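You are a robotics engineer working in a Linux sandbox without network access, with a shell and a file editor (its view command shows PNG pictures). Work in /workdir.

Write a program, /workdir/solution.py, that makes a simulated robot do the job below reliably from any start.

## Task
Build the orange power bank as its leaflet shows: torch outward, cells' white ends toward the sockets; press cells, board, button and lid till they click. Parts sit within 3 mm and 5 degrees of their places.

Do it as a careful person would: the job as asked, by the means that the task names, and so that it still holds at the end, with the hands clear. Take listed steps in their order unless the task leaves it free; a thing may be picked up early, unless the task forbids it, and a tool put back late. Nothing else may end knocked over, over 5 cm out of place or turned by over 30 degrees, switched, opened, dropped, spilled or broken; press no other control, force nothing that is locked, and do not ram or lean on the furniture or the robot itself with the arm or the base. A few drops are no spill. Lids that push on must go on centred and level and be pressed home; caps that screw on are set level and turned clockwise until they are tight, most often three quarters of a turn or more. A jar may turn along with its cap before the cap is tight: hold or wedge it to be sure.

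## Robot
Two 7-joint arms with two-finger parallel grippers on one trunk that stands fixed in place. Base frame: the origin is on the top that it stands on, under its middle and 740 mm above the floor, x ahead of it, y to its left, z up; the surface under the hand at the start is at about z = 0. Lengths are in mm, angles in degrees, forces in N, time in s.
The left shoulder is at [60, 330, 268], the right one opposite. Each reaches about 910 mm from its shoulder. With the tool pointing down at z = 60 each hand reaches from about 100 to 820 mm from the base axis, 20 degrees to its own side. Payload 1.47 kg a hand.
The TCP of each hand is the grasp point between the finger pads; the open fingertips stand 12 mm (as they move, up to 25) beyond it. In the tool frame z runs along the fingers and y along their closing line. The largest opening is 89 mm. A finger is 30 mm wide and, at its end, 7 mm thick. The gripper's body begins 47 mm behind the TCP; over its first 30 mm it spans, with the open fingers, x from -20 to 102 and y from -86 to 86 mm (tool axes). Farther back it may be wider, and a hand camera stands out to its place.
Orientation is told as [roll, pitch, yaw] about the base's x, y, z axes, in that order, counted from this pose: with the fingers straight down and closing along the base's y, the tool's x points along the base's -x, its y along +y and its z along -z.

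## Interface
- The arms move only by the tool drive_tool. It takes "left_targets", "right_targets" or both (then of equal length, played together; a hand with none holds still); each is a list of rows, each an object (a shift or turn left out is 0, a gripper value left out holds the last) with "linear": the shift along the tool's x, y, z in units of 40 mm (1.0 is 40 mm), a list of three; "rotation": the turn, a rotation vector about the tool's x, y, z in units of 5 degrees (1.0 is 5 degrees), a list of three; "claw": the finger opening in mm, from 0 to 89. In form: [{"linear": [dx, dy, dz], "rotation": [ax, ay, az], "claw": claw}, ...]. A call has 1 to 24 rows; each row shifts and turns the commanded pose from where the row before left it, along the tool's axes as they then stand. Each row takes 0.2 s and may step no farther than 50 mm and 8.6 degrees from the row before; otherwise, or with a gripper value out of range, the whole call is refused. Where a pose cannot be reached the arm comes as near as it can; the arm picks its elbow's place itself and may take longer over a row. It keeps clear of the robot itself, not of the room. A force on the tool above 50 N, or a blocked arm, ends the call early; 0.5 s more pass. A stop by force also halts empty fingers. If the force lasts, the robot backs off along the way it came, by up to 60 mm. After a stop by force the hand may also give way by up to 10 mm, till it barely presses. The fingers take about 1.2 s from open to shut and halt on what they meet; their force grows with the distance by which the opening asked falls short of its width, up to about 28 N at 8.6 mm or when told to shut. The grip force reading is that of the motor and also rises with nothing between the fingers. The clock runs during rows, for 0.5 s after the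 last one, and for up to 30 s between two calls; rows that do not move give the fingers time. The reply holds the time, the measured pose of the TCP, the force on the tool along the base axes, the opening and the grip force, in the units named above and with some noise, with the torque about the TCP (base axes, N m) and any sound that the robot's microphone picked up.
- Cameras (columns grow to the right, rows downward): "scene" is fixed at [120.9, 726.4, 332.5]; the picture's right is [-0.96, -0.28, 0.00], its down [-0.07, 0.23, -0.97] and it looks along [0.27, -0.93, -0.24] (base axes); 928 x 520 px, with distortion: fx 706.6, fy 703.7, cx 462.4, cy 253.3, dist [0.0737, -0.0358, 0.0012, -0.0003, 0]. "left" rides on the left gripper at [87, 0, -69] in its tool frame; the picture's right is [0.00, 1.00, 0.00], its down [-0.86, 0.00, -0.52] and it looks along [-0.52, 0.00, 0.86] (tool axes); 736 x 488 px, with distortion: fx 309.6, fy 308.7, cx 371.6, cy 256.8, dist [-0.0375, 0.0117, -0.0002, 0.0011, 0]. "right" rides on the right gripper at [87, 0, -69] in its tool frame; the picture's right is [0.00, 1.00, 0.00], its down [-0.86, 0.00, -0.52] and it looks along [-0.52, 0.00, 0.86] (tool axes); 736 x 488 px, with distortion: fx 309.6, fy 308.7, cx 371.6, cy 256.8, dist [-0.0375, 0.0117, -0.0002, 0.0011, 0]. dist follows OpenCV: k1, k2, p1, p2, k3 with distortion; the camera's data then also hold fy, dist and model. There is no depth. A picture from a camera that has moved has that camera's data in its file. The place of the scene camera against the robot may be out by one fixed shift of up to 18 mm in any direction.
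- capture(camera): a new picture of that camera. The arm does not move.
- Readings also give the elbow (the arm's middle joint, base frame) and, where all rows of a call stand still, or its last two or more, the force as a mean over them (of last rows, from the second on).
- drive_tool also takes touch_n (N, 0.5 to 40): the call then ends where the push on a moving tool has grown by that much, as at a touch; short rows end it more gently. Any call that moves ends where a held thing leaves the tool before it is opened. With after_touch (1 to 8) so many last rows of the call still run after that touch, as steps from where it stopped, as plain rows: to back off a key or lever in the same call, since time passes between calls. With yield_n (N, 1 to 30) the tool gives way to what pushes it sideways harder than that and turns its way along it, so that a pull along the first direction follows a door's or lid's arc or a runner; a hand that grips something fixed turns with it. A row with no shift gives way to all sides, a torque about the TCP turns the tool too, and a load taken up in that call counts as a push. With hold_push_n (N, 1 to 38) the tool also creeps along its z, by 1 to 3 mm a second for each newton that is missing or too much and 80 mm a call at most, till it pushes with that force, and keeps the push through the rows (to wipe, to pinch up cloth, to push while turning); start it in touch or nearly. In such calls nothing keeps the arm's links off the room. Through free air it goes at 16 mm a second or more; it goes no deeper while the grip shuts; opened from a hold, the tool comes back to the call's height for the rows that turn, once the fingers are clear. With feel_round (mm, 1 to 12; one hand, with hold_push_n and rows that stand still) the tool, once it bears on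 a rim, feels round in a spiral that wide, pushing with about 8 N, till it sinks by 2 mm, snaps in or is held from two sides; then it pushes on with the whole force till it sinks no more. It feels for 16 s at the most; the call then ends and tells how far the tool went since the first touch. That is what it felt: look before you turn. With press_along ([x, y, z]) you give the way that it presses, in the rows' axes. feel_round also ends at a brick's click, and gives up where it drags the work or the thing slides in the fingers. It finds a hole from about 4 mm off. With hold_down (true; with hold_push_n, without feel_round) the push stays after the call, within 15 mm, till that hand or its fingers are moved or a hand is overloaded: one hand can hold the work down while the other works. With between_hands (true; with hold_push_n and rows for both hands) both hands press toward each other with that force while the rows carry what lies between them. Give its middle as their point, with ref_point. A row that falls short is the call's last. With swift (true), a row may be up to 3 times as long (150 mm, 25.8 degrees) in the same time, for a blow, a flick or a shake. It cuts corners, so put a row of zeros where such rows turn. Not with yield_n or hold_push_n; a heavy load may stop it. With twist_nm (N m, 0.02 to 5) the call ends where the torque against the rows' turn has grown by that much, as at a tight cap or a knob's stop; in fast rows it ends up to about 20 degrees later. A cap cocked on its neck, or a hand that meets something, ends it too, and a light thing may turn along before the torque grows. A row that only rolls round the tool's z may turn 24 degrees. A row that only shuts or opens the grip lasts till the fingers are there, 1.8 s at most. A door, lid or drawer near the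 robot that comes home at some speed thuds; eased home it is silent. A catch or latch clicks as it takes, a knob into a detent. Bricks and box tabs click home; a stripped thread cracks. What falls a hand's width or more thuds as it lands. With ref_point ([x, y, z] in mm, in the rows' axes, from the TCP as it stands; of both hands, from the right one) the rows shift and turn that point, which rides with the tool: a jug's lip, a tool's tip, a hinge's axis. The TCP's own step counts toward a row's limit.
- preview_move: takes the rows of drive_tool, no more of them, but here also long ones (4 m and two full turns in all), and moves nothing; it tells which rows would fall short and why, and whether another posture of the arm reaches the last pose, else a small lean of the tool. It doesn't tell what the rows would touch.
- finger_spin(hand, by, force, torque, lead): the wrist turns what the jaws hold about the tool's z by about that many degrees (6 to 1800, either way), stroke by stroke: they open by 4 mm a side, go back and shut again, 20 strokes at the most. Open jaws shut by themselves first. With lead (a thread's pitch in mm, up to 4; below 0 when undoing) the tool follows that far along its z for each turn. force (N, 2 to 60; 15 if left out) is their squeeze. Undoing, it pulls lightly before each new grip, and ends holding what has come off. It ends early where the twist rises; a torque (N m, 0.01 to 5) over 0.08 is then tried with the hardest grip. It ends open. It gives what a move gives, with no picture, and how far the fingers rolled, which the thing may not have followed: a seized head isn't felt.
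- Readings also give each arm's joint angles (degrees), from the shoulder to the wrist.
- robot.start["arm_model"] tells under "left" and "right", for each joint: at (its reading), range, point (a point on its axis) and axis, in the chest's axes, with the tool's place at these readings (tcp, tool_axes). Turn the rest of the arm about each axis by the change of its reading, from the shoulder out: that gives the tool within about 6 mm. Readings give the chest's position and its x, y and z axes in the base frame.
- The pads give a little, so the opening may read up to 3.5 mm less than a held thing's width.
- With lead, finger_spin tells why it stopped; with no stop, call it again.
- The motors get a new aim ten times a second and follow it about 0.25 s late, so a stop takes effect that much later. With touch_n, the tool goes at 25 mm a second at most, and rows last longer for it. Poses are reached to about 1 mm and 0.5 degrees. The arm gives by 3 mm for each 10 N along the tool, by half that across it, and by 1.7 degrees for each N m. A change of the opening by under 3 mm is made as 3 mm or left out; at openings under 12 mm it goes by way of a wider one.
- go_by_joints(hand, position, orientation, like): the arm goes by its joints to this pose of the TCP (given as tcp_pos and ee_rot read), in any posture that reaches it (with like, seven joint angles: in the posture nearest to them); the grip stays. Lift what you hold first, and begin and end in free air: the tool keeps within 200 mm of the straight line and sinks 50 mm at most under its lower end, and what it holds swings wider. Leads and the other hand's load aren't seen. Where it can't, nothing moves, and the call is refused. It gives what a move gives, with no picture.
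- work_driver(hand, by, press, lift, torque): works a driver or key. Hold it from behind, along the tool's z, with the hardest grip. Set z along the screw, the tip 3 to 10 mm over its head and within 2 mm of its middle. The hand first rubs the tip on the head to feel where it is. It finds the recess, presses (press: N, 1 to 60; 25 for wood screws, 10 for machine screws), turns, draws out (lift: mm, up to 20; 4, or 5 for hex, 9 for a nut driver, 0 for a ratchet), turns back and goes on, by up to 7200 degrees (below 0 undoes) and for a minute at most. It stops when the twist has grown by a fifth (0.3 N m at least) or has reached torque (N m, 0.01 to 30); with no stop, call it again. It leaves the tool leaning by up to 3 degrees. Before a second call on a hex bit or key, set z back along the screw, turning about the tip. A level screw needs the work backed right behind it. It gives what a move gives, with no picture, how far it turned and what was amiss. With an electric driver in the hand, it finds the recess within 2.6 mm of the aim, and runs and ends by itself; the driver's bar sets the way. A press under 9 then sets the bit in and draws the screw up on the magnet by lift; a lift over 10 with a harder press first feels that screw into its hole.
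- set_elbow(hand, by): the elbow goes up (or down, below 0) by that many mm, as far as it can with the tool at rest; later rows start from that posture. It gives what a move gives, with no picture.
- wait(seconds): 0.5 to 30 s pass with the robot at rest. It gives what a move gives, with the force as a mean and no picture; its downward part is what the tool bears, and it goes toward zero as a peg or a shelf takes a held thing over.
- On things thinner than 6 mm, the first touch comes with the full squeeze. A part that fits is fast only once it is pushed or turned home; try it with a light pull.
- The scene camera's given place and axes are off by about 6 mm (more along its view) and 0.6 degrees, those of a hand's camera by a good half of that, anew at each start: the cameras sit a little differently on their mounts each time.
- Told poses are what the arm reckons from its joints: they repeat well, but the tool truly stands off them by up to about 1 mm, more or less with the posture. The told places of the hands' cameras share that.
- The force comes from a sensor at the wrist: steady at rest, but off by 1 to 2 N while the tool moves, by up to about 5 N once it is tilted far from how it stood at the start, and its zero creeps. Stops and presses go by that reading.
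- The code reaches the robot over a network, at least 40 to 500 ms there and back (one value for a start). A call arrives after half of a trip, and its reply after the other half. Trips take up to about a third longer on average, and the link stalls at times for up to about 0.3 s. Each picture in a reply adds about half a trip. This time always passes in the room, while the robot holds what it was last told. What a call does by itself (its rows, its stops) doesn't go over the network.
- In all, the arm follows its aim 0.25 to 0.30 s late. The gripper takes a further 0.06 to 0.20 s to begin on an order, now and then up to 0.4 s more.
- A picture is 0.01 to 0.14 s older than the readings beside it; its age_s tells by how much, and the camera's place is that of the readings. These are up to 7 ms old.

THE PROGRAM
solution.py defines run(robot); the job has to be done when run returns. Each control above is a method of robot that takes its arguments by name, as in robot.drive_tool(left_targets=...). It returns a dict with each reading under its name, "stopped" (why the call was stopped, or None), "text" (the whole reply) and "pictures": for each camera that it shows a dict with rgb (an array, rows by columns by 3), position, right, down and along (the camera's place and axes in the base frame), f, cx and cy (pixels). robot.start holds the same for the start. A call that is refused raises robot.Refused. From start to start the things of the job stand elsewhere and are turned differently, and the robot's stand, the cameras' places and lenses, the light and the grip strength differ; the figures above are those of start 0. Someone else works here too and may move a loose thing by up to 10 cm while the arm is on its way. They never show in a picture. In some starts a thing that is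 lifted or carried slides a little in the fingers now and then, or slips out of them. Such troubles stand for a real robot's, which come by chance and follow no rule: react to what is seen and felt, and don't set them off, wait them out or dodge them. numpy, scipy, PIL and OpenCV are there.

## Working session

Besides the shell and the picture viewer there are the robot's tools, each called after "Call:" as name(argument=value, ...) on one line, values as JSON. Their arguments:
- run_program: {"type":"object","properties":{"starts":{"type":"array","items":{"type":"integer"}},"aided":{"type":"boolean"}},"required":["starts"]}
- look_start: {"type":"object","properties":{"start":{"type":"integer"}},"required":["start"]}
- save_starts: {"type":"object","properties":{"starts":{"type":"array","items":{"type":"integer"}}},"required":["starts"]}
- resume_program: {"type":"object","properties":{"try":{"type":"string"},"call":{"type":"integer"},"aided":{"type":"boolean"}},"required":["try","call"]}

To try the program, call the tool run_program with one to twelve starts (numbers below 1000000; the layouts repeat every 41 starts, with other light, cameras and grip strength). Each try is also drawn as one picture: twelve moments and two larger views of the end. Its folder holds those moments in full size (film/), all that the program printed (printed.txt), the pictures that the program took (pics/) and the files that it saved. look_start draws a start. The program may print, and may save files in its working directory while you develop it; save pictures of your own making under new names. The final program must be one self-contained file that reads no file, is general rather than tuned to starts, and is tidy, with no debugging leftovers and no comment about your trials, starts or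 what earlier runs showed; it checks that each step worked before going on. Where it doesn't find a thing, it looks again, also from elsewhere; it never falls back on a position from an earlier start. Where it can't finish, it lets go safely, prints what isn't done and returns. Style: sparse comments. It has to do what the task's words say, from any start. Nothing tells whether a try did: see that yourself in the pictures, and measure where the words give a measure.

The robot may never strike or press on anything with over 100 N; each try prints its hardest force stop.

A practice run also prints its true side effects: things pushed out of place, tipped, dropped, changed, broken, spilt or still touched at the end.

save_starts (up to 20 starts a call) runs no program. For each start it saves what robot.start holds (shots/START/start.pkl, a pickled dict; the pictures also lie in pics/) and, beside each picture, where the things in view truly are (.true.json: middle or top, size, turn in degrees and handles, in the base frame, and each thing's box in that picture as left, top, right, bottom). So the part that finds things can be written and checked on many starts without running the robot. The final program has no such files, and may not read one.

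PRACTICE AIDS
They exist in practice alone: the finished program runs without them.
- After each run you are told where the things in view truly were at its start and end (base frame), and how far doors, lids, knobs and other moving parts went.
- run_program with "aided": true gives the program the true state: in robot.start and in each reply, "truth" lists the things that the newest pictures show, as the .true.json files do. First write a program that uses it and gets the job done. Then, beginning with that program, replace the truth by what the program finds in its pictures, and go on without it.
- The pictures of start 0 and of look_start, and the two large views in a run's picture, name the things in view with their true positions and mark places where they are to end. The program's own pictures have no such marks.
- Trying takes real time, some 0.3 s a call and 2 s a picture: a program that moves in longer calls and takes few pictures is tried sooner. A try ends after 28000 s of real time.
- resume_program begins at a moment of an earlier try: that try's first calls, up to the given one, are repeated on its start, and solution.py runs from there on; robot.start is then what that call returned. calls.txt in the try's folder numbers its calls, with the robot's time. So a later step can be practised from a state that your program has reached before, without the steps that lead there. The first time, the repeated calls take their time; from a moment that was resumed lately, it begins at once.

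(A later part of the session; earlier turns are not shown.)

```bash
cd /workdir && head -c 29000 src/f_job.py
```

```text
# ---------------------------------------------------------------- the job

HOVER = 42.0
SURVEYS = [(340, [(290, 320), (290, 120), (320, 520)]), (270, [(200, 480), (370, 400), (200, 250), (370, 170)])]
SQUEEZE = {"pad": 4.5}
SIDE_VIEWS = [(-55, 42), (-25, 45), (10, 45), (-55, 0), (35, 0)]
LID_VIEWS = [(-10, 80), (-45, 76), (25, 76), (-10, 68), (-70, 68), (50, 68)]
Reach = collections.namedtuple("Reach", "cost pose posture opening lift")
NO_REACH = Reach(np.inf, None, None, None, None)
Plan = collections.namedtuple("Plan", "cost hand thing grasp pick put")


def finger_room(tool, opening, things, heights=(0, 5, 10, 16)):
    """The least gap that the fingers keep to the table and to these things as they come down to a pose."""
    points = apply(tool @ FINGER_SEAT, finger_shape(round(opening)).points[::2])
    gap = points[:, 2].min()
    points = np.vstack([points + h * UP for h in heights])
    for thing in things:
        if norm(thing.pose[:2, 3] - tool[:2, 3]) < 190:
            gap = min(gap, thing.shape.distance(apply(inv(thing.pose), points)).min())
    return gap


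def least_lift(kind, tool, opening, things):
    """How far over its place a part has to be let go so that the fingers can open."""
    lifts = np.arange(0, 13.5 if kind == "cell" else 2.5, 0.5)
    return next((h for h in lifts if finger_room(raised(tool, h), opening, things, (0, 3)) > 0.3), np.inf)


def level(pose):
    return flat(*pose[:3, 3], yaw_of(pose))


class Builder(Arms):
    def __init__(self, robot):
        start = robot.start
        shots = [Shot(start["pictures"][h], start[h + "_tcp_pos"], start[h + "_width"], NOMINAL_MOUNT) for h in HANDS]
        super().__init__(robot, Room(np.array(mat_corner(shots)) - [6, 0]))
        self.mount = {}
        self.hand = "left"
        self.shell = None
        self.steps = list(STEPS)
        self.loose, self.fitted, self.rests = [], [], {}
        self.barred = []

    def built(self):
        return [Thing(thing.kind, self.shell.pose @ thing.pose) for thing in self.fitted]

    def around(self, but=None):
        things = self.loose + list(self.rests.values()) + FIXTURES + [self.shell]
        return [thing for thing in things + (self.built() if but is not self.shell else []) if thing is not but]

    def held(self, shot):
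        return [Thing(self.load.thing.kind, shot.tool @ self.load.offset)] if self.load else []

    # ------------------------------------------------------------ looking

    def look(self, hand):
        self.read(self.robot.wait(seconds=0.5))
        picture = self.robot.capture(camera=hand)["pictures"][hand]
        shot = Shot(picture, self.pose(hand)[:3, 3], self.width(hand), self.mount.get(hand, NOMINAL_MOUNT))
        shot.blinds = [(finger_shape(round(shot.opening)), shot.tool @ FINGER_SEAT, 1.0)]
        return shot

    def calibrate(self, hand):
        """Finds how the camera sits on the hand from where it sees the fingers."""
        views = []
        for opening in (89, 50, 15):
            self.claw(hand, opening)
            shot = self.look(hand)
            shot.camera, shot.blinds = NOMINAL_MOUNT, []
            views.append((shot, finger_shape(shot.opening)))
        seat, _ = fit(views, FINGER_SEAT, [4, 3, 4, 0.4, 0.4, 0.4])
        seat, share = fit(views, seat, [1, 1, 1, 0.3, 0.3, 0.3], False)
        self.note("calibrated", hand, share, untwist(inv(FINGER_SEAT) @ seat))
        if share < 0.6:
            raise Trouble("the %s camera does not see its fingers" % hand)
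        self.mount[hand] = FINGER_SEAT @ inv(seat) @ NOMINAL_MOUNT

    def view_from(self, x, y, height, hands=HANDS):
        """Pictures (one, or none if it is out of reach) from over this point of the table."""
        options = []
        for hand in [self.load.hand] if self.load else hands:
            for yaw, lean in itertools.product((0, 180, 90, -90), (28, 16)):
                tool = down(0, 0, 0, yaw) @ frame(rot=turn_about(1, lean))
                camera = tool @ NOMINAL_MOUNT
                tool[:3, 3] = np.array([x, y, 0]) + camera[:3, 2] * height / camera[2, 2] - camera[:3, 3]
                cost, chain = choose_posture(self.room, hand, [tool], PARKED[other(hand)], self.bulk(hand), self.joints(hand), 4.0)
                if chain:
                    options.append((cost + 30 * (hand != self.hand) + 30 * (yaw % 180 != 0) - lean, hand, chain[0]))
        for _, hand, posture in sorted(options, key=lambda option: option[0])[:3]:
            try:
                self.go(hand, posture)
            except Barred:
                continue
            if not self.load:
                self.claw(hand, 0)
            shot = self.look(hand)
            return [shot.among(FIXTURES + self.held(shot), 2.0)]
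        return []

    def survey(self):
        """Looks the table over for the shell and for the parts that are still to be fitted."""
        self.rise(self.hand)
        shots = []
        for height, spots in SURVEYS:
            for x, y in spots:
                shots += self.view_from(x, self.room.mat_right + y, height)
            for _ in range(2):
                gap = Chart(shots, self.room).gap()
                shots += [] if gap is None else self.view_from(min(gap[0], self.room.front - 110), gap[1], height)
            if self.shell is None:
                self.room = Room(np.array(mat_corner(shots)) - [5, 0])
            wanted = collections.Counter(kind for kind, _ in self.steps[len(self.fitted) + bool(self.load and self.load.thing is not self.shell):])
            shells, self.loose = take_stock(Chart(shots, self.room), self.fitted, wanted, self.rests)
            self.shell = shells[0] if shells else self.shell
            self.note("stock", len(shots), len(shells), dict(wanted - collections.Counter(thing.kind for thing in self.loose)))
            if shells and not wanted - collections.Counter(thing.kind for thing in self.loose):
                return
        if not shells:
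            raise Trouble("the shell is not to be seen")

    def side_looks(self, hand, shifts, count):
        """Pictures from beside the place where the hand hovers, one from each side at most."""
        home, shots, sides = self.aim[hand], [], set()
        ahead = unit(np.cross(home[:3, 1], -UP))
        for (along, across), side in itertools.product(shifts, SIDES):
            goal = frame(along * ahead + side * across * np.cross(-UP, ahead)) @ home
            if len(shots) < count and side not in sides and self.open_line(hand, goal):
                self.line(hand, goal, 25)
                shots.append(self.look(hand))
                self.line(hand, home, 25)
                sides.add(side)
        return shots

    def sight(self, hand, thing):
        """Measures a loose part from the hovering hand."""
        shots = self.side_looks(hand, SIDE_VIEWS, 1 + (thing.kind in SLOTS)) + [self.look(hand)]
        shots = [shot.among(self.around(thing) + (self.built() if thing is self.shell else [])) for shot in shots]
        sigma = {"button": (3, 3, 1.5, 0.02, 0.02, 0.02), "cell": (3, 3, 2, 0.02, 1, 3)}.get(thing.kind, (3, 3, 1.5, 0.02, 0.02, 3))
        views = [(shot, thing.shape) for shot in shots]
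        pose, share = fit(views, thing.pose, sigma)
        self.note("sight", thing.kind, thing.pose, pose, share)
        if thing.kind in ("cell", "board", "lid"):
            pattern = Pattern([Thing(thing.kind, np.eye(4))])
            for turn in [HALF_TURN] + MISTAKES.get(thing.kind, []):
                turned, rival = fit(views, pose @ turn, sigma)
                self.note("way", thing.kind, share + pattern.match(shots, pose), rival + pattern.match(shots, turned))
                if rival > 0.5 and rival + pattern.match(shots, turned) > share + pattern.match(shots, pose) + 0.1:
                    thing.pose = level(turned)
                    raise Barred("the %s lies the other way round" % thing.kind)
        if share < 0.5:
            raise Missing("the %s is not where it was" % thing.kind)
        thing.pose = pose

    def sight_shell(self, shots, doubt, cover=()):
        """Measures the shell; once it is full, together with the parts that stand out of it."""
        built = self.built()
        views = [(shot.among(built + self.held(shot) + list(cover), 1.0), self.shell.shape) for shot in shots]
        for thing, placed in zip(self.fitted, built):
            if len(built) > 10 and (thing.kind in SLOTS or thing.kind == "button"):
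                others = [t for t in built if t is not placed] + [self.shell]
                shape = Shape([solid.moved(thing.pose) for solid in thing.shape.solids], 3.0)
                views += [(shot.among(others + self.held(shot), 0.4), shape) for shot in shots]
        pose, share = fit(views, self.shell.pose, [doubt, doubt, 0.8, 0.1, 0.1, doubt / 2])
        self.note("shell", "", self.shell.pose, pose, share)
        if share < 0.6:
            raise Missing("the shell is not where it was")
        self.shell.pose = level(pose)

    def sight_load(self, shot):
        """Measures how the part sits between the fingers."""
        load = self.load
        guess = shot.tool @ load.offset
        closing = np.abs(load.offset[1, :3])
        for doubt in (1.5, 4):
            pose, share = fit([(shot, load.thing.shape)], guess, doubt * np.r_[1.02 - closing, 0.03 + 1.4 * closing])
            self.note("load", load.thing.kind, guess, pose, share)
            if share > 0.65:
                if norm(apply(pose, load.thing.shape.corners) - apply(guess, load.thing.shape.corners)).max() > MANNERS[load.thing.kind].slide:
                    load.offset = inv(shot.tool) @ pose
                    self.note("slid", load.thing.kind)
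                return
        if share < 0.35 and load.thing.kind not in SLOTS:
            raise Stuck("the %s sits badly in the fingers" % load.thing.kind)

    # ------------------------------------------------------------ planning

    def is_barred(self, hand, tool):
        return any(h == hand and norm(untwist(inv(T) @ tool)) < 6 for h, T in self.barred)

    def posture(self, hand, tool, opening, near):
        if self.is_barred(hand, tool):
            return np.inf, None
        cost, chain = choose_posture(self.room, hand, [raised(tool, HOVER), tool], PARKED[other(hand)], finger_balls(opening), near, 4.0)
        return cost, chain and chain[0]

    def reach_part(self, hand, thing, grasp):
        best, things = NO_REACH, self.around(thing)
        for twin, price in twins_of(thing.kind):
            pose = thing.pose @ twin
            tool = pose @ grasp.pose
            gap, opening = max((min(finger_room(tool, w, things), 3) + w / 100, w)
                               for w in (max(grasp.width + slack, 14) for slack in (12, 6)))
            if price < best.cost and gap > 1.2:
                cost, posture = self.posture(hand, tool, opening, self.joints(hand))
                cost += price + 8 * max(0, 3 - gap)
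                if cost < best.cost:
                    best = Reach(cost, pose, posture, opening, 0)
        return best

    def reach_place(self, hand, places, thing, hold, width, near):
        """The easiest of some (pose, price) places for a part held with the tool at this pose in its frame."""
        best, opening, things = NO_REACH, max(width + 4.5, 12), self.around(thing)
        for pose, price in places:
            tool = pose @ hold
            lift = least_lift(thing.kind, tool, opening, things)
            price += 3 * lift + 14 * max(0, lift - 6.5)
            if price < best.cost:
                cost, posture = self.posture(hand, tool, opening, near)
                if cost + price < best.cost:
                    best = Reach(cost + price, pose, posture, opening, lift)
        return best

    def seats(self, kind, seat):
        return [(self.shell.pose @ seat @ twin, price) for twin, price in twins_of(kind)[:1 if kind == "button" else None]]

    def plan(self, things, places, direct=True):
        best = Plan(np.inf, *[None] * 5)
        for grasp in sorted(grasps_of(things[0].kind), key=lambda g: g.price):
            for hand, thing in itertools.product(HANDS, things):
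                apart = self.shell.shape.distance(apply(inv(self.shell.pose) @ thing.pose, thing.shape.corners)).min()
                price = grasp.price + 15 * (hand != self.hand) + np.clip(apart, 0, 30)
                if price < best.cost and (grasp.direct or not direct):
                    pick = self.reach_part(hand, thing, grasp)
                    if price + pick.cost < best.cost:
                        put = self.reach_place(hand, places, thing, grasp.pose, grasp.width, pick.posture)
                        if price + pick.cost + put.cost < best.cost:
                            best = Plan(price + pick.cost + put.cost, hand, thing, grasp, pick, put)
        return best

    def is_free(self, thing, pose, gap):
        outline = apply(pose, thing.shape.points[::3])
        return (outline[:, 0].max() < self.room.front and outline[:, 1].min() > self.room.mat_right
                and all(t.shape.distance(apply(inv(t.pose), outline)).min() > gap for t in self.around(thing)))

    def free_spots(self, thing):
        """Places on the table, nearest to the shell first, where a part would lie well apart from all else."""
        grid = level_grid(0, (200, self.room.front - 90), self.room.mat_right + np.array([100, 540]), 25).reshape(-1, 3)
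        for x, y, _ in grid[np.argsort(norm(grid - self.shell.pose[:3, 3]))]:
            poses = [flat(x, y, RESTING.get(thing.kind, 0), yaw_of(self.shell.pose) + a) for a in (0, 180, 90, 270)]
            poses = [(T, 0) for T in poses if self.is_free(thing, T, 24)]
            if poses:
                yield poses

    def is_handy(self, pose, limit=100):
        """Whether every seat can be reached with an upright hand if the shell stands like this."""
        for kind, seat in sorted(self.steps[len(self.fitted):], key=lambda step: -abs(step[1][0, 3])):
            tools = [(hand, pose @ seat @ twin @ grasp.pose, grasp.width + 5) for hand in HANDS for grasp in grasps_of(kind)
                     for twin, price in twins_of(kind)[:2 if kind == "pad" else 1] if grasp.direct and grasp.price == 0]
            if not any(self.posture(hand, tool, opening, None)[0] < limit for hand, tool, opening in tools):
                return False
        return True

    def order_lanes(self, first):
        """Leaves that lane of a bay for last over which the hand can lean more easily."""
        def effort(step):
            pose = self.shell.pose @ step[1] @ frame(rot=turn_about(0, -LEAN * np.sign(step[1][1, 3])))
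            return min(self.posture(hand, pose @ grasp.pose, 23, None)[0] for hand in HANDS for grasp in grasps_of("cell") if grasp.direct)

        self.steps[first:first + 2] = sorted(self.steps[first:first + 2], key=effort, reverse=True)

    # ------------------------------------------------------------ handling

    def go(self, hand, posture):
        self.travel(other(hand), PARKED[other(hand)])
        self.hand = hand
        self.travel(hand, posture)
        if hand not in self.mount:
            self.calibrate(hand)

    def make_ready(self, hand, opening):
        if hand not in self.mount:
            self.view_from(330, self.room.mat_right + 280, 300, [hand])
        self.claw(hand, opening)

    def hover(self, hand, posture, tool):
        try:
            self.go(hand, posture)
            if not self.open_line(hand, tool):
                raise Barred("the %s hand cannot come down there" % hand)
        except Barred:
            self.barred.append((hand, tool))
            raise

    def take(self, plan):
        hand, thing, grasp = plan.hand, plan.thing, plan.grasp
        thing.pose = plan.pick.pose
        self.make_ready(hand, plan.pick.opening)
        self.hover(hand, plan.pick.posture, thing.pose @ grasp.pose)
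        self.claw(hand, plan.pick.opening)
        self.sight(hand, thing)
        goal = thing.pose @ grasp.pose
        self.line(hand, raised(goal, 22))
        if self.line(hand, goal, 4, rest=1, touch_n=5):
            self.line(hand, raised(goal, HOVER))
            raise Missing("the fingers met something on their way to the %s" % thing.kind)
        offset = inv(self.pose(hand)) @ thing.pose
        offset[1, 3], offset[:3, :3] = inv(grasp.pose)[1, 3], grasp.pose[:3, :3].T
        for _ in range(3):
            if not self.drive(hand, [{"claw": max(grasp.width - SQUEEZE.get(thing.kind, 9), 0)}, {}, {}]):
                break
        self.note("shut", thing.kind, goal, self.pose(hand), (self.width(hand), self.state[hand + "_grasp_force"]))
        if abs(self.width(hand) - grasp.width + (2 if thing.kind == "pad" else 0.7)) > min(2, 0.5 * grasp.width):
            self.claw(hand, plan.pick.opening)
            self.line(hand, raised(goal, HOVER))
            raise Missing("the fingers did not close on the %s" % thing.kind)
        self.loose = [t for t in self.loose if t is not thing]
        self.load = Load(hand, thing, grasp, offset, self.width(hand))
        self.line(hand, raised(self.aim[hand], 18), 4)
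        self.line(hand, raised(self.aim[hand], HOVER - 18))

    def release(self, opening):
        hand, self.load = self.load.hand, None
        for _ in range(2):
            if not self.drive(hand, [{"claw": float(opening)}, {}, {}]):
                break
        self.line(hand, raised(self.aim[hand], 14), 4)
        self.line(hand, raised(self.aim[hand], HOVER - 14))

    def line_up(self, hand, goal, leeway):
        """Comes down to a pose, and again if the joints' friction leaves the tool beside it. Tells whether it came freely."""
        aim = goal
        for tries_left in range(3, -1, -1):
            if self.line(hand, aim, 3, rest=1, touch_n=4):
                return False
            if (np.abs(self.stray(hand, goal)) < leeway).all() or not tries_left:
                return True
            aim = frame(0.7 * (goal - self.pose(hand))[:3, 3] * [1, 1, 0]) @ aim
            self.line(hand, raised(aim, 4), 4)

    def lower(self, goal, entry, stop):
        """Lowers the load till it touches, or to a height over the goal; a plate feels for its slot. Returns the height."""
        hand = self.load.hand
        if self.line_up(hand, raised(goal, entry), 0.45):
            self.line(hand, raised(self.aim[hand], stop - entry), 1.2, touch_n=4)
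        if self.load.thing.kind in SLOTS and self.pose(hand)[2, 3] > goal[2, 3] + 3.5:
            self.note("feel", self.load.thing.kind, goal, self.pose(hand), 0)
            self.drive(hand, [{}, {}], hold_push_n=6, feel_round=4, press_along=(-UP @ goal[:3, :3]).tolist())
            self.aim[hand] = self.pose(hand)
        self.note("down", self.load.thing.kind, goal, self.pose(hand), stop)
        return self.pose(hand)[2, 3] - goal[2, 3]

    def set_down(self, put):
        load = self.load
        goal = put.pose @ inv(load.offset)
        self.hover(load.hand, put.posture, goal)
        self.line(load.hand, raised(goal, 22))
        self.lower(goal, 14, put.lift or -4)
        load.thing.pose = put.pose
        if load.thing is not self.shell:
            self.loose.append(load.thing)
        self.release(max(load.grasp.width + 8, 14))

    def put_back(self):
        """Sets the load down where it came from, or else on a free spot."""
        load = self.load
        self.rise(load.hand)
        for places in itertools.islice(itertools.chain([[(load.thing.pose, 0)]], self.free_spots(load.thing)), 20):
            put = self.reach_place(load.hand, places, load.thing, inv(load.offset), load.grasp.width, self.joints(load.hand))
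            if put.posture is not None:
                with contextlib.suppress(Barred):
                    return self.set_down(put)
        raise Trouble("the %s cannot be set down" % load.thing.kind)

    def relay(self, things):
        """Brings one of these parts to a spot where it is easier to take."""
        for places in itertools.islice(self.free_spots(things[0]), 0, 30, 3):
            plan = self.plan(things, places, direct=False)
            self.note("plan", "relay", plan)
            if plan.hand:
                self.take(plan)
                return self.set_down(plan.put)
        raise Trouble("the %s is out of reach" % things[0].kind)

    def shift_shell(self):
        """Moves the shell, as little as will do, to where all its seats can be reached."""
        moves = itertools.product(range(-140, 141, 20), range(-140, 141, 20), range(-90, 91, 15))
        moves = sorted(moves, key=lambda move: np.hypot(*move[:2]) + 1.5 * abs(move[2]))[1:]
        for gap, (dx, dy, turn) in itertools.product((28, 13), moves):
            pose = frame((dx, dy, 0)) @ self.shell.pose @ flat(0, 0, 0, turn)
            if self.is_free(self.shell, pose, gap) and self.is_handy(pose, 45):
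                plan = self.plan([self.shell], [(pose, 0)])
                self.note("plan", "shell %d %d %d" % (dx, dy, turn), plan)
                if plan.hand:
                    self.take(plan)
                    return self.set_down(plan.put)
        raise Trouble("the shell is out of reach")

    def fetch(self, kind, seat):
        for _ in range(3):
            things = [thing for thing in self.loose if thing.kind == kind]
            things = [thing for thing in things if beneath(self.shell, [thing.pose[:3, 3]], 0)[0]] or things
            if not things:
                raise Missing("no %s is to be seen" % kind)
            plan = self.plan(things, self.seats(kind, seat))
            self.note("plan", kind, plan)
            if plan.hand:
                return self.take(plan)
            if kind in SLOTS or not self.is_handy(self.shell.pose):
                self.shift_shell()
            else:
                self.relay(things)
        raise Trouble("the %s cannot be brought to its place" % kind)

    def insert(self, kind, seat):
        load, manner = self.load, MANNERS[kind]
        hand = load.hand
        put = self.reach_place(hand, self.seats(kind, seat), load.thing, inv(load.offset), load.grasp.width, self.joints(hand))
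        if put.posture is None:
            raise Stuck("the %s cannot be put in as it is held" % kind)
        seat = inv(self.shell.pose) @ put.pose
        self.hover(hand, put.posture, raised(put.pose @ inv(load.offset), put.lift))
        for i, nudge in enumerate(manner.nudges):
            if i % 3 == 0 or kind == "lid":
                self.line(hand, raised(self.shell.pose @ seat @ inv(load.offset), HOVER), 8)
                shots = self.side_looks(hand, LID_VIEWS, 2) if kind == "lid" else []
                shot = self.look(hand)
                self.sight_load(shot)
                self.sight_shell(shots + [shot], 2.5)
            if kind != "lid":
                self.line(hand, raised(self.shell.pose @ seat @ inv(load.offset), 24 if kind == "cell" else 17), 8)
                self.sight_shell([self.look(hand)], 2.5 if i else 1)
            goal = self.shell.pose @ seat @ flat(*nudge) @ inv(load.offset)
            lift = min(least_lift(kind, goal, put.opening, self.around()), put.lift + 4) if kind == "cell" else put.lift
            entry = max(lift, manner.entry) + 2.5
            height = self.lower(goal, entry, lift or -1.5 * (kind != "pad"))
            if height < max(manner.proud, lift + 1.2) or (kind == "cell" and i > 4 and height < entry):
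                return self.release(put.opening)
            self.line(hand, raised(self.aim[hand], max(entry - height, 0) + 3), 4)
        raise Stuck("the %s does not go into its place" % kind)

    def check(self, kind, seat):
        """Looks whether the part sits in its place."""
        hand = self.hand
        self.claw(hand, 30 if kind in SLOTS else 60)
        shot = self.look(hand)
        if kind != "lid":
            self.sight_shell([shot], 2.5, [Thing(kind, self.shell.pose @ seat)])
        views = [(shot.among([self.shell] + self.built()), SHAPES[kind])]
        place, turns = self.shell.pose @ seat, {"cell": (0.02, 1, 1.5), "button": (0.02, 0.02, 0.02)}.get(kind, (1, 1, 1.5))
        pose, share = fit(views, place, np.r_[2, 2, 0.7, turns])
        self.note("check", kind, place, pose, share)
        self.note("paint", kind, Pattern([Thing(kind, np.eye(4))]).match([views[0][0]], pose))
        if share < 0.45:
            raise Missing("the %s is not in its place" % kind)
        if norm((pose - place)[:2, 3]) > MANNERS[kind].leeway or abs(wrap(yaw_of(pose) - yaw_of(place))) > 3.5:
            self.loose.append(Thing(kind, level(pose)))
            raise Barred("the %s lies askew" % kind)

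    def unhook(self, seat, tool):
        """Wipes the fingertips in over both ends of a cell's bay, so that an end that lies on a rib drops in."""
        for side in SIDES:
            start, end = (frame(self.shell.pose[:3, :3] @ (side * x, 0, 4)) @ tool for x in (53, 39))
            self.line(self.hand, raised(tool, 16))
            if self.open_line(self.hand, start):
                self.line(self.hand, raised(start, 12))
                if not self.line(self.hand, start, 2, touch_n=3):
                    self.line(self.hand, end, 1.5, touch_n=6)
                self.line(self.hand, raised(self.aim[self.hand], 12), 4)
        self.line(self.hand, raised(tool, HOVER))
        self.check("cell", seat)

    def poise(self, spot):
        """Brings a shut hand over a spot and returns the tool's pose for pressing there."""
        grasps = [Grasp(0, 0, yaw, 0, lean) for lean in (0, -12, 12, -24, 24) for yaw in (0, 180)]
        for tool in (spot @ grasp.pose for grasp in grasps):
            if norm(untwist(inv(self.aim[self.hand]) @ tool)[3:]) < 30 and self.open_line(self.hand, tool):
                self.claw(self.hand, 0)
                return tool
        options = [(*self.posture(hand, spot @ grasp.pose, 0, self.joints(hand)), hand, grasp) for hand in HANDS for grasp in grasps]
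        for _, posture, hand, grasp in sorted((o for o in options if o[1] is not None), key=lambda o: o[0] + o[3].price):
            with contextlib.suppress(Barred):
                self.make_ready(hand, 0)
                self.hover(hand, posture, spot @ grasp.pose)
                before = self.shell.pose
                self.sight_shell([self.look(hand)], 2.5)
                return self.shell.pose @ inv(before) @ spot @ grasp.pose
        raise Trouble("no hand reaches the spot to be pressed")

    def press(self, kind, seat, clicks):
        """Presses a part with the shut fingers till it clicks."""
        for spot in PRESS_SPOTS[kind]:
            if self.clicks > clicks:
                return
            goal = self.poise(self.shell.pose @ seat @ frame(spot))
            hand = self.hand
            self.line(hand, raised(goal, 20))
            if not self.line(hand, raised(goal, 10), 4, touch_n=3):
                self.line(hand, raised(goal, -3), 1.2, touch_n=3)
            self.note("touch", kind, goal, self.pose(hand), self.force(hand))
            if kind == "cell" and spot[0] == 0 and self.pose(hand)[2, 3] > goal[2, 3] + 2.5:
                self.unhook(seat, goal)
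                continue
            for _ in range(16):
                force = self.force(hand)
                if self.clicks > clicks or force[2] > 45 or self.pose(hand)[2, 3] < goal[2, 3] - 4.5:
                    break
                aside = ((goal - self.pose(hand))[:3, 3] + 0.15 * force) * [1, 1, 0]
                self.line(hand, frame(0.5 * aside - min(2.5, (49 - force[2]) / 3.5) * UP) @ self.aim[hand], 1.3, rest=1)
            self.note("pressed", kind, goal, self.pose(hand), (self.force(hand), self.clicks - clicks))
            self.line(hand, raised(goal, 6), 4)
            self.line(hand, raised(goal, HOVER))
        if self.clicks == clicks:
            self.loose.append(Thing(kind, self.shell.pose @ seat))
            raise Barred("the %s does not click" % kind)

    def step(self, kind, seat):
        trouble = None
        for _ in range(14):
            try:
                if isinstance(trouble, Stuck):
                    self.put_back()
                if trouble and not isinstance(trouble, Barred):
                    self.survey()
                if not self.load:
                    self.fetch(kind, seat)
                clicks = self.clicks
                self.insert(kind, seat)
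                self.check(kind, seat)
                if kind in PRESS_SPOTS:
                    self.press(kind, seat, clicks)
                self.fitted.append(Thing(kind, seat))
                return
            except (Barred, Missing, Slipped, Stuck) as error:
                trouble = error
                self.note("again", trouble)
        raise trouble

    def build(self):
        self.survey()
        if not self.is_handy(self.shell.pose):
            self.shift_shell()
        self.fit_all()

    def fit_all(self):
        for i in range(len(self.fitted), len(STEPS)):
            if i in (3, 
```

```bash
cd /workdir && tail -c 400 src/f_job.py; echo ------; cat dev/dev.py; echo ------; cat dev/x6.py; echo -----; cat dev/lib.py mk.sh dev/sum.sh dev/n.sh dev/embed.py dev/s.py dev/sv1.py dev/ed.py; ls runs | tail -30
```

```text
e)
        raise trouble

    def build(self):
        self.survey()
        if not self.is_handy(self.shell.pose):
            self.shift_shell()
        self.fit_all()

    def fit_all(self):
        for i in range(len(self.fitted), len(STEPS)):
            if i in (3, 5):
                self.order_lanes(i)
            self.step(*self.steps[i])
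        self.travel(self.hand, PARKED[self.hand])
------
import pickle, time, traceback
np.set_printoptions(precision=2,suppress=True,linewidth=200)
SKIP=('head pan','left_','right_','clock','chest','left joints','right joints','hardest','stops so','taken')
class Spy:
    def __init__(s,r): s.r=r; s.start=r.start; s.Refused=r.Refused; s.n=0; s.out=open('log.txt','w'); s.truth=r.start.get('truth',[])
    def __getattr__(s,n):
        f=getattr(s.r,n)
        def g(**k):
            try: o=f(**k)
            except s.Refused as e:
                s.out.write(f'REFUSED {n} {k} {e}\n'); raise
            s.n+=1
            if n=='capture': s.truth=o.get('truth',[])
            h=k.get('hand') or ('left' if 'left_targets' in k else 'right' if 'right_targets' in k else None)
            extra=[l for l in o['text'].split('\n') if not l.startswith(SKIP)]
            line=f"#{s.n} {n} {h} {({a:b for a,b in k.items() if 'targets' not in a and a not in ('hand','position','orientation','like')})}"
            if h and 'clock' in o and n!='preview_move': line+=f" t={o['clock']} p={o[h+'_tcp_pos']} r={o[h+'_ee_rot']} F={o[h+'_ft_force']} M={o[h+'_moment']} w={o[h+'_width']} g={o[h+'_grasp_force']} q={o[h+'_joint angles']}"
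            if 'like' in k: line+=f" dq={np.abs(np.array(k['like'])-o[h+'_joint angles']).max():.1f}"
            line+=f' {extra}' if extra else ''
            s.out.write(line+'\n'); s.out.flush()
            odd=[e for e in extra if not any(w in e for w in ('as much as was asked','every row is in reach','heard: snap'))]
            if odd and n!='capture': s.out.write(f'ODD #{s.n} {n} {h} {odd}\n')
            return o
        return g
NAMES={'bank shell':'shell','bank lid':'lid','torch plate':'torch plate','contact plate':'contact plate','socket plate':'socket plate','battery cell':'cell','red power board':'board','push button':'button','grey foam pad':'pad','cell rest':'cell rest','plate rest':'plate rest','board rest':'board rest','pad rest':'pad rest'}
def true_things(truth):
    out=[]
    for t in truth:
        k=[v for n,v in NAMES.items() if n in t['name']]
        if k: out.append((Thing(k[0],flat(*t['centre'][:2],t['centre'][2]+.25 if k[0]=='cell' else t['foot_top_z'][0],t['yaw'])),t['tilt']))
    return out
class Dev(Builder):
    def __init__(s,robot):
        global mat_corner
        keep=mat_corner
        if not robot.start.get('pictures') or len(robot.start['pictures'])<2:
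            mat_corner=lambda shots:(511,-420); robot.start['pictures']={h:dict(rgb=np.zeros((4,4,3)),right=(1,0,0),down=(0,1,0),along=(0,0,1),f=1,cx=0,cy=0) for h in HANDS}
        super().__init__(Spy(robot)); mat_corner=keep; s.meta={}; s.t0=time.time(); Chart.note=lambda c,*a:s.note(*a)
    def say(s,*a):
        s.robot.out.write('>> #%d '%s.robot.n+' '.join(str(x) for x in a)+'\n'); s.robot.out.flush()
    def read(s,reply):
        load=s.load
        try: super().read(reply)
        finally:
            if load:
                tool=s.pose(load.hand); T=[t for t in reply.get('truth',[]) if any(n in t['name'] and v==load.thing.kind for n,v in NAMES.items())]
                if T:
                    t=min(T,key=lambda t:norm(np.array(t['centre'])-tool[:3,3])); v=np.r_[apply(inv(tool),t['centre']),0*t['tilt']]
                    if not hasattr(load,'v'): load.v=v
                    if norm(v-load.v)>2.1 and norm((v-load.v)[:3])<40: s.say('SLIDE',load.thing.kind,v-load.v,'w',s.width(load.hand)); load.v=v
    def look(s,hand):
        sh=super().look(hand); sh.n=s.robot.n
        s.meta[s.robot.n]=dict(hand=hand,tcp=s.pose(hand)[:3,3],opening=s.width(hand),mount=s.mount.get(hand),truth=s.robot.truth,
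            things=[(t.kind,t.pose) for t in (s.around() if s.shell else [])],load=s.load and (s.load.thing.kind,s.load.offset),fits=[])
        return sh
    def note(s,what,kind,a=None,b=None,c=None):
        if what in('find','confirm'): s.robot.out.write('   %s %s %.2f %.2f %s\n'%(what,kind,a,b,c[:3,3])); return
        if what=='plan':
            s.say(what,kind,*((a.hand,'cost %.0f price %.0f'%(a.cost,a.grasp.price),a.thing.pose[:2,3],'lift',a.put.lift) if a.hand else ('none',))); return
        if not isinstance(a,np.ndarray): s.say(what,kind,*[np.round(x,2) if isinstance(x,float) else x for x in (a,b,c) if x is not None]); return
        tr=''
        if what in('sight','shell','load','check'):
            s.meta[max(s.meta)]['fits'].append((what,kind or 'shell',a,b))
            T=[t for t in true_things(s.robot.truth) if t[0].kind==(kind or 'shell')]
            if T:
                t,tilt=min(T,key=lambda t:norm(t[0].pose[:3,3]-b[:3,3])); tr='| true-fit %s %.0f tilt %s'%((t.pose[:3,3]-b[:3,3]).round(1),wrap(yaw_of(t.pose)-yaw_of(b)),tilt)
        s.say(what,kind,untwist(inv(a)@b),np.round(c,2) if isinstance(c,float) else c,tr)
    def step(s,kind,seat):
        pickle.dump((s.mount,s.hand,[[(t.kind,t.pose) for t in L] for L in (s.loose,s.rests.values(),s.fitted,[s.shell])],(s.room.front,s.room.mat_right)),open('state%d.pkl'%len(s.fitted),'wb'))
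        s.say('==== STEP',len(s.fitted),kind,'real %.0fs'%(time.time()-s.t0)); super().step(kind,seat)
    def restore(s,f):
        s.mount,s.hand,L,c=pickle.loads(bytes.fromhex(EMBED)); s.loose,s.rests,s.fitted,(s.shell,)=[[Thing(*t) for t in l] for l in L]; s.room=Room(c); s.rests={t.kind:t for t in s.rests}
        for i in (3,5):
            if len(s.fitted)>i and s.fitted[i].pose[1,3]>0: s.steps[i:i+2]=s.steps[i:i+2][::-1]
    def finish(s):
        pickle.dump(s.meta,open('meta.pkl','wb'))
def attempt(B,state=None):
    try:
        if state:
            B.restore(state)
            B.fit_all()
        else: B.build()
        print('DONE')
    except Trouble as e: print('TROUBLE',e)
    except Exception: print(traceback.format_exc()[-900:])
    finally: B.finish()
def from_meta(B):
    m=pickle.loads(bytes.fromhex(EMBED)); h=m['hand']; B.mount[h]=m['mount']; B.hand=h
    things=[Thing(*t) for t in m['things']]; i=[t.kind for t in things].index('shell'); B.shell=things[i]
    for w,k,a,b in m['fits']:
        if w=='shell': B.shell.pose=level(b)
    B.fitted=[Thing(*s) for s in STEPS[:len(things)-i-1]]; B.loose=[t for t in things[:i] if 'rest' not in t.kind and t.kind not in('mast','arm base')]; B.rests={t.kind:t for t in things[:i] if 'rest' in t.kind}
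    if m['load']:
        k,off=m['load']; B.load=Load(h,Thing(k,B.pose(h)@off),min(grasps_of(k),key=lambda g:norm(untwist(g.pose@off))),off,B.width(h))
    return h
def extra(B): return [l for l in B.state['text'].split('\n') if not l.startswith(SKIP)]
------
def probe(robot):
    B=Dev(robot); rng=np.random.default_rng(int(abs(robot.start['left_tcp_pos'][0]*10))); B.survey(); drops=[]
    for i in (0,1,2,7,8,9,11):
        kind,seat=STEPS[i]
        try:
            plan=B.plan([t for t in B.loose if t.kind==kind],B.seats(kind,seat))
            if not plan.hand: continue
            B.take(plan); h=plan.hand; u=rng.uniform()
            if u<0.35: B.line(h,raised(B.aim[h],-rng.uniform(0,20))); how='pick'
            else:
                q0=B.joints(h); way=find_way(B.room,h,q0,plan.put.posture,B.joints(other(h)),B.bulk(h),rng); f=min(1,(u-0.35)/0.55)*(len(way)-1); k=min(int(f),len(way)-2)
                B.travel(h,way[k]+(f-k)*(way[k+1]-way[k])); how='way %.2f'%(f/(len(way)-1))
            B.load=None; B.drive(h,[{'claw':plan.grasp.width+5},{},{}]); drops.append((kind,how,B.pose(h)[:3,3].round()))
            B.line(h,raised(B.aim[h],25))
        except Trouble as e: print(kind,e); B.rise(B.hand)
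    B.say('MESS'); truth={}
    for height,spots in SURVEYS:
        for x,y in spots:
            B.view_from(x,B.room.mat_right+y,height)
            for t in B.robot.truth: truth[t['name'],round(t['centre'][0]/20),round(t['centre'][1]/20)]=t
    for kind,how,p in drops:
        T=[t for t in truth.values() if any(n in t['name'] and v==kind and 'rest' not in t['name'] for n,v in NAMES.items())]
        if not T: print(kind,how,p,'unseen'); continue
        t=min(T,key=lambda t:norm(np.array(t['centre'])-p)); print(kind,how,p,'->',t['centre'],'tilt',t['tilt'])
        if kind in SLOTS or t['tilt']>8:
            for yaw in (0,180,90,-90):
                h=B.hand; c,q=B.posture(h,down(*t['centre'][:2],t['centre'][2]+32,yaw),52,B.joints(h))
                if q is not None:
                    try: B.go(h,q); B.claw(h,52); B.say('CLOSE',kind); B.side_looks(h,SIDE_VIEWS,2); B.look(h); break
                    except Barred: pass
    B.finish()
-----
import pickle,glob,json,sys,time
for f in ('a_kin','c_see','d_parts'): exec(open(f'/workdir/src/{f}.py').read())
np.set_printoptions(precision=2,suppress=True,linewidth=200)
def load(f,mount=None):
    p=pickle.load(open(f,'rb')); s=p['state']
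    h=min(HANDS,key=lambda h:norm(np.array(s[h+'_tcp_pos'])-p['position']))
    sh=Shot(p,s[h+'_tcp_pos'],s[h+'_width'],NOMINAL_MOUNT if mount is None else mount); sh.hand=h; sh.name=f; sh.state=s
    return sh
def ortho(shot,T,x,y,z,res):
    a,b=np.meshgrid(np.arange(x[0],x[1],res)+res/2,np.arange(y[1],y[0],-res)-res/2)
    uv=shot.pixels(apply(T,np.stack([a,b,a*0+z],-1))).astype('f4')
    return np.clip(cv2.remap(shot.rgb,uv,None,cv2.INTER_CUBIC),0,255).astype('u1')
def save(f,im): cv2.imwrite(f,np.ascontiguousarray(im[...,::-1]))
def grid(im,x,y,res,step=10):
    im=np.ascontiguousarray(im)
    for v in np.arange(np.ceil(x[0]/step)*step,x[1],step):
        c=int((v-x[0])/res); cv2.line(im,(c,0),(c,8),(255,255,0)); cv2.putText(im,'%d'%v,(c-8,22),0,.4,(255,255,0))
        for w in np.arange(np.ceil(y[0]/step)*step,y[1],step): cv2.circle(im,(c,int((y[1]-w)/res)),1,(255,255,0),-1)
    for w in np.arange(np.ceil(y[0]/step)*step,y[1],step):
        r=int((y[1]-w)/res); cv2.line(im,(0,r),(8,r),(255,255,0)); cv2.putText(im,'%d'%w,(10,r+4),0,.4,(255,255,0))
    return im
def overlay(shot,items,sc=3,crop=None,gam=1.0):
    pts=[]
    for shape,pose in items:
        i,uv,n,rim=visible_edges(shot,shape,pose); pts.append(uv)
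    al=np.vstack(pts)
    if crop is None: crop=np.r_[np.maximum(al.min(0)-15,0),np.minimum(al.max(0)+15,shot.size)].astype(int)
    x0,y0,x1,y1=crop
    im=cv2.resize((255*(shot.rgb[y0:y1,x0:x1]/255)**gam).astype('u1'),None,fx=sc,fy=sc,interpolation=cv2.INTER_CUBIC)
    for k,uv in enumerate(pts):
        for u in uv: cv2.circle(im,tuple((((u-[x0,y0]+.5)*sc-.5)*16).astype(int).tolist()),14,[(0,255,0),(255,0,255),(255,255,0),(0,255,255)][k%4],-1,cv2.LINE_AA,4)
    return im
def montage(ims,W=1560):
    rows=[];cur=[]
    for im in ims:
        if cur and sum(i.shape[1] for i in cur)+im.shape[1]>W: rows.append(cur);cur=[]
        cur.append(im)
    rows.append(cur); R=[]
    for r in rows:
        h=max(i.shape[0] for i in r); R.append(np.hstack([cv2.copyMakeBorder(i,0,h-i.shape[0],0,2,0) for i in r]))
    w=max(r.shape[1] for r in R)
    return np.vstack([cv2.copyMakeBorder(r,0,2,0,w-r.shape[1],0) for r in R])
def runof(r): return sorted(glob.glob('/workdir/runs/%03d_*'%int(r)))[0]
def shots_of(r):
    d=runof(r); meta=pickle.load(open(d+'/meta.pkl','rb')); files=sorted(glob.glob(d+'/pics/*.png'),key=lambda f:int(f.split('/')[-1].split('_')[0]))[-len(meta):]
    return {n:(f,m) for f,(n,m) in zip(files,sorted(meta.items()))}
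def shot_from(f,m):
    p=json.load(open(f[:-4]+'.json')); p['rgb']=cv2.imread(f)[...,::-1]
    sh=Shot(p,m['tcp'],m['opening'],NOMINAL_MOUNT if m['mount'] is None else m['mount']); sh.blinds=[(finger_shape(round(sh.opening)),sh.tool@FINGER_SEAT,1.0)]; sh.m=m; sh.hand=m['hand']
    return sh
def runof(r): return sorted(glob.glob('/workdir/runs/%03d_*'%int(r)))[0] if str(r).isdigit() else '/workdir/runs/'+r
cat src/a_kin.py src/b_arms.py src/c_see.py src/d_parts.py src/e_find.py src/f_job.py dev/dev.py $2 > solution.py
printf 'def run(robot):\n    %s\n' "$1" >> solution.py
python3 -m py_compile solution.py
# sum.sh run : unusual notes of every start
for d in $(ls -d /workdir/runs/$1_* | sort -t t -k3 -n); do echo "== ${d##*/} $(tail -1 $d/printed.txt | cut -c1-80) ref:$(grep -c ^REF $d/log.txt) downs:$(grep -c ' down ' $d/log.txt) touches:$(grep -c '[0-9] touch ' $d/log.txt)"; grep -E '^ODD|^>> #[0-9]+ (SLIDE|slid|again|stock [0-9]+ (0|1 \{.[a-z])|plan (relay|shell))' $d/log.txt | sed -E 's/^>> //; s/ +/ /g' | cut -c1-150 | head -${H:-12}; done
# n.sh run_start [from] [to]  : notes, short
grep -E '^(>>|ODD|REF)' /workdir/runs/$1/log.txt | awk -v a=${2:-0} -v b=${3:-99999} '{n=substr($2,2)+0; if ($1=="REFUSED" || (n>=a && n<=b)) print}' | sed -E 's/^>> //; s/ +/ /g; s/\[ /[/g; s/true-fit/T/; s/ tilt 0$//; s/-0\. /0 /g; s/0\. /0 /g; s/np.float64//g; s/array//g' | cut -c1-${W:-150}
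# embed.py run meta N | embed.py run state K  -> prints EMBED line, and the call to resume from
import sys,glob,pickle,re
d='/workdir/runs/'+sys.argv[1]
if sys.argv[2]=='meta': b=pickle.dumps(pickle.load(open(d+'/meta.pkl','rb'))[int(sys.argv[3])]); n=int(sys.argv[3])
else:
    b=open(d+'/state%s.pkl'%sys.argv[3],'rb').read(); n=int(re.search(r'>> #(\d+) ==== STEP %s '%sys.argv[3],open(d+'/log.txt').read())[1])
open('/workdir/solution.py','a').write("EMBED='%s'\n"%b.hex())
calls=open(d+'/calls.txt').read().strip().split('\n'); mine=[l for l in open(d+'/log.txt') if l.startswith('#')]
print(d.split('/')[-1],'calls',len(calls),calls[-1],'mine',len(mine),'->',n+int(calls[-1].split()[0])-len(mine))
# usage: s.py run scale crop|- n n n
exec(open('/workdir/dev/lib.py').read())
import os
if os.path.exists('pics/t.png'): os.remove('pics/t.png')
S=shots_of(sys.argv[1]); sc=float(sys.argv[2]); crop=(0,0,736,488) if sys.argv[3]=='-' else tuple(map(int,sys.argv[3].split(','))); ims=[]
for a in sys.argv[4:]:
    raw=a.endswith('r'); n=max(k for k in S if k<=int(a.rstrip('r'))); sh=shot_from(*S[n])
    items=[] if raw else [(SHAPES[k],b) for w,k,_,b in sh.m['fits']]
    x0,y0,x1,y1=crop; im=cv2.resize((255*(sh.rgb[y0:y1,x0:x1]/255)**.8).astype('u1'),None,fx=sc,fy=sc,interpolation=cv2.INTER_CUBIC)
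    for k,(shape,pose) in enumerate(items):
        for u in visible_edges(sh,shape,pose)[1]: cv2.circle(im,tuple((((u-[x0,y0]+.5)*sc-.5)*16).astype(int).tolist()),10,[(0,255,0),(255,0,255),(255,255,0)][k%3],-1,cv2.LINE_AA,4)
    cv2.putText(im,str(n),(4,16),0,.55,(255,255,0),2); ims.append(im)
save('pics/t.png',montage(ims))
exec(open('/workdir/dev/sv.py').read()); exec(open('/workdir/src/e_find.py').read())
sel=list(map(int,sys.argv[1:]))
for s,shots,room,T in surveys():
    if sel and s not in sel: continue
    t0=time.time(); C=Chart([x.among(FIXTURES) for x in shots],room); o=[]
    def err(k,P):
        t=min([t for t in T if t.kind==k],key=lambda t:norm(t.pose[:2,3]-P[:2,3]),default=None)
        if t is None: return 99,0,0
        return norm(t.pose[:2,3]-P[:2,3]),t.pose[2,3]-P[2,3],wrap(yaw_of(t.pose)-yaw_of(P),{'button':.01,'cell rest':180,'pad rest':180,'pad':180}.get(k,360))
    def note(w,k,sc,share,P):
        if w=='confirm' or k=='contact plate': o.append(k[:3]+' %.2f/%.2f'%(sc,share))
    C.note=note; rests={}
    sh,loose=take_stock(C,[],collections.Counter(k for k,_ in STEPS),rests)
    bad=['%s[%.0f,%.0f,%.0f]'%(t.kind,*e) for t in sh+loose+list(rests.values()) for e in [err(t.kind,t.pose)] if e[0]>2.8 or abs(e[1])>2.8 or abs(e[2])>2.5]
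    print(s,'%.0fs'%(time.time()-t0),len(sh),len(loose),len(rests),C.gap(),*o,bad)
def sub(f,a,b,n=1):
    f='/workdir/src/'+f+'.py' if '/' not in f else f
    s=open(f).read(); assert s.count(a)>=1,(f,a); open(f,'w').write(s.replace(a,b,n))
def cut(f,a,b,new):
    f='/workdir/src/'+f+'.py' if '/' not in f else f
    s=open(f).read(); i=s.index(a); j=s.index(b,i+1) if b else len(s); open(f,'w').write(s[:i]+new+s[j:])
035_start10
035_start11
035_start12
035_start14
035_start15
035_start16
035_start3
035_start5
035_start8
036_start0
037_start0
038_start0
038_start10
038_start11
038_start15
038_start16
038_start17
038_start18
038_start19
038_start5
038_start8
039_start15
040_start0
040_start1
040_start2
040_start4
040_start54
040_start6
040_start7
040_start9
```

```bash
cd /workdir && for d in runs/040_*; do echo "== $d"; cut -c1-130 $d/printed.txt | head -9; done; cat dev/sv.py; grep -l "slipped out" runs/*/log.txt; grep -c "shut" runs/03[0-8]*/log.txt | awk -F: '{s+=$2} END {print s}'
```

```text
== runs/040_start0
lid the lid is not where it was
torch plate pick [ 197. -272.   68.] -> [204.0, -271.0, 15.0] tilt 0
contact plate way 0.33 [ 212. -255.   84.] -> [300.0, -167.0, 9.0] tilt 102
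socket plate pick [ 210. -347.   76.] -> [202.0, -348.0, 15.0] tilt 0
board way 0.66 [ 323. -148.   80.] -> [316.0, -148.0, 12.0] tilt 23
button way 0.83 [ 337. -148.   86.] -> [347.0, -154.0, 6.0] tilt 90
pad way 0.67 [ 286. -167.   95.] -> [277.0, -168.0, 9.0] tilt 13
== runs/040_start1
torch plate pick [ 228. -338.   67.] -> [227.0, -338.0, 15.0] tilt 0
contact plate pick [ 227. -376.   71.] -> [225.0, -361.0, 9.0] tilt 105
socket plate way 1.00 [ 356. -171.   81.] -> [340.0, -172.0, 12.0] tilt 90
board way 0.09 [ 325. -332.   83.] -> [324.0, -288.0, 4.0] tilt 0
button way 0.99 [ 338. -173.   86.] -> [325.0, -219.0, 7.0] tilt 180
pad way 0.46 [ 342. -218.   91.] -> [341.0, -217.0, 13.0] tilt 19
lid way 0.17 [ 383. -184.   70.] -> [388.0, -180.0, 13.0] tilt 16
== runs/040_start2
torch plate way 0.68 [ 176. -147.   90.] -> [182.0, -137.0, 1.0] tilt 90
contact plate way 0.34 [ 212. -265.   86.] -> [160.0, -258.0, 11.0] tilt 0
pad pick [ 360. -365.   70.] -> [359.0, -370.0, 15.0] tilt 0
lid pick [453. 149.  49.] -> [453.0, 148.0, 7.0] tilt 0
== runs/040_start4
button the button is not where it was
torch plate way 0.94 [300. -45.  87.] unseen
contact plate way 0.63 [ 287. -158.   81.] unseen
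socket plate way 0.66 [ 292. -237.   81.] unseen
board way 0.81 [ 324. -218.   80.] unseen
pad way 0.53 [ 371. -129.   85.] unseen
lid way 0.45 [404. -48.  73.] unseen
== runs/040_start54
torch plate pick [ 255. -257.   74.] -> [251.0, -269.0, 9.0] tilt 108
contact plate way 1.00 [ 307. -112.   80.] -> [308.0, -117.0, 13.0] tilt 90
socket plate pick [ 257. -333.   80.] -> [257.0, -332.0, 15.0] tilt 0
board pick [ 330. -306.   70.] -> [334.0, -334.0, 6.0] tilt 9
button way 0.98 [ 317. -203.   85.] -> [311.0, -197.0, 17.0] tilt 0
pad way 0.14 [ 422. -223.   59.] -> [436.0, -225.0, 2.0] tilt 0
lid pick [ 402. -137.   64.] -> [415.0, -138.0, 9.0] tilt 3
== runs/040_start6
socket plate the socket plate is not where it was
torch plate pick [ 254. -306.   69.] -> [254.0, -301.0, 15.0] tilt 0
contact plate pick [ 248. -341.   69.] -> [248.0, -323.0, 5.0] tilt 90
board way 0.84 [ 178. -187.   80.] -> [188.0, -192.0, 11.0] tilt 17
button way 0.47 [ 482. -267.  188.] -> [331.0, -309.0, 7.0] tilt 180
pad way 0.08 [ 406. -201.   79.] -> [398.0, -200.0, 9.0] tilt 24
lid pick [441.  65.  63.] -> [433.0, 62.0, 7.0] tilt 0
== runs/040_start7
torch plate way 1.00 [ 87. -95.  81.] -> [88.0, -101.0, 15.0] tilt 5
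contact plate way 0.57 [ 212. -126.  106.] -> [208.0, -124.0, 11.0] tilt 0
socket plate way 1.00 [266. -73.  80.] -> [267.0, -73.0, 14.0] tilt 0
board pick [ 329. -259.   75.] -> [368.0, -286.0, 6.0] tilt 9
button way 0.59 [ 288. -203.   97.] -> [219.0, -225.0, 6.0] tilt 90
pad way 0.88 [ 152. -152.  104.] -> [146.0, -154.0, 2.0] tilt 0
lid way 1.00 [177. -87.  80.] -> [176.0, -83.0, 26.0] tilt 12
== runs/040_start9
torch plate pick [ 179. -254.   77.] -> [173.0, -253.0, 15.0] tilt 0
contact plate pick [ 174. -291.   79.] -> [166.0, -310.0, 5.0] tilt 90
socket plate pick [ 174. -330.   65.] -> [164.0, -329.0, 15.0] tilt 0
board way 0.54 [ 80. -90.  90.] -> [81.0, -90.0, 15.0] tilt 0
button way 0.68 [152. -97.  98.] -> [253.0, -128.0, 6.0] tilt 90
pad pick [ 366. -302.   74.] -> [367.0, -302.0, 15.0] tilt 0
lid way 1.00 [ 142. -123.   79.] -> [144.0, -124.0, 21.0] tilt 0
exec(open('/workdir/dev/lib.py').read())
src=open('/workdir/dev/dev.py').read(); exec(src[src.index('NAMES='):src.index('class Dev')])
def shots_in(d):
    meta=pickle.load(open(d+'/meta.pkl','rb')); files=sorted(glob.glob(d+'/pics/*.png'),key=lambda f:int(f.split('/')[-1].split('_')[0]))[-len(meta):]
    return {n:(f,m) for f,(n,m) in zip(files,sorted(meta.items()))}
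def surveys():
    for d in sorted(glob.glob('/workdir/runs/02[56]_*'),key=lambda d:int(d.split('start')[-1])):
        S=shots_in(d); shots=[shot_from(f,m) for f,m in S.values() if m['opening']<5]; T=[]
        for f,m in S.values():
            for t,_ in true_things(m['truth']):
                if not any(t.kind==u.kind and norm(t.pose[:2,3]-u.pose[:2,3])<12 for u in T): T.append(t)
        yield int(d.split('start')[-1]),shots,Room(S[max(S)][1]['room']),T
runs/038_start10/log.txt
runs/038_start16/log.txt
runs/038_start8/log.txt
162
```

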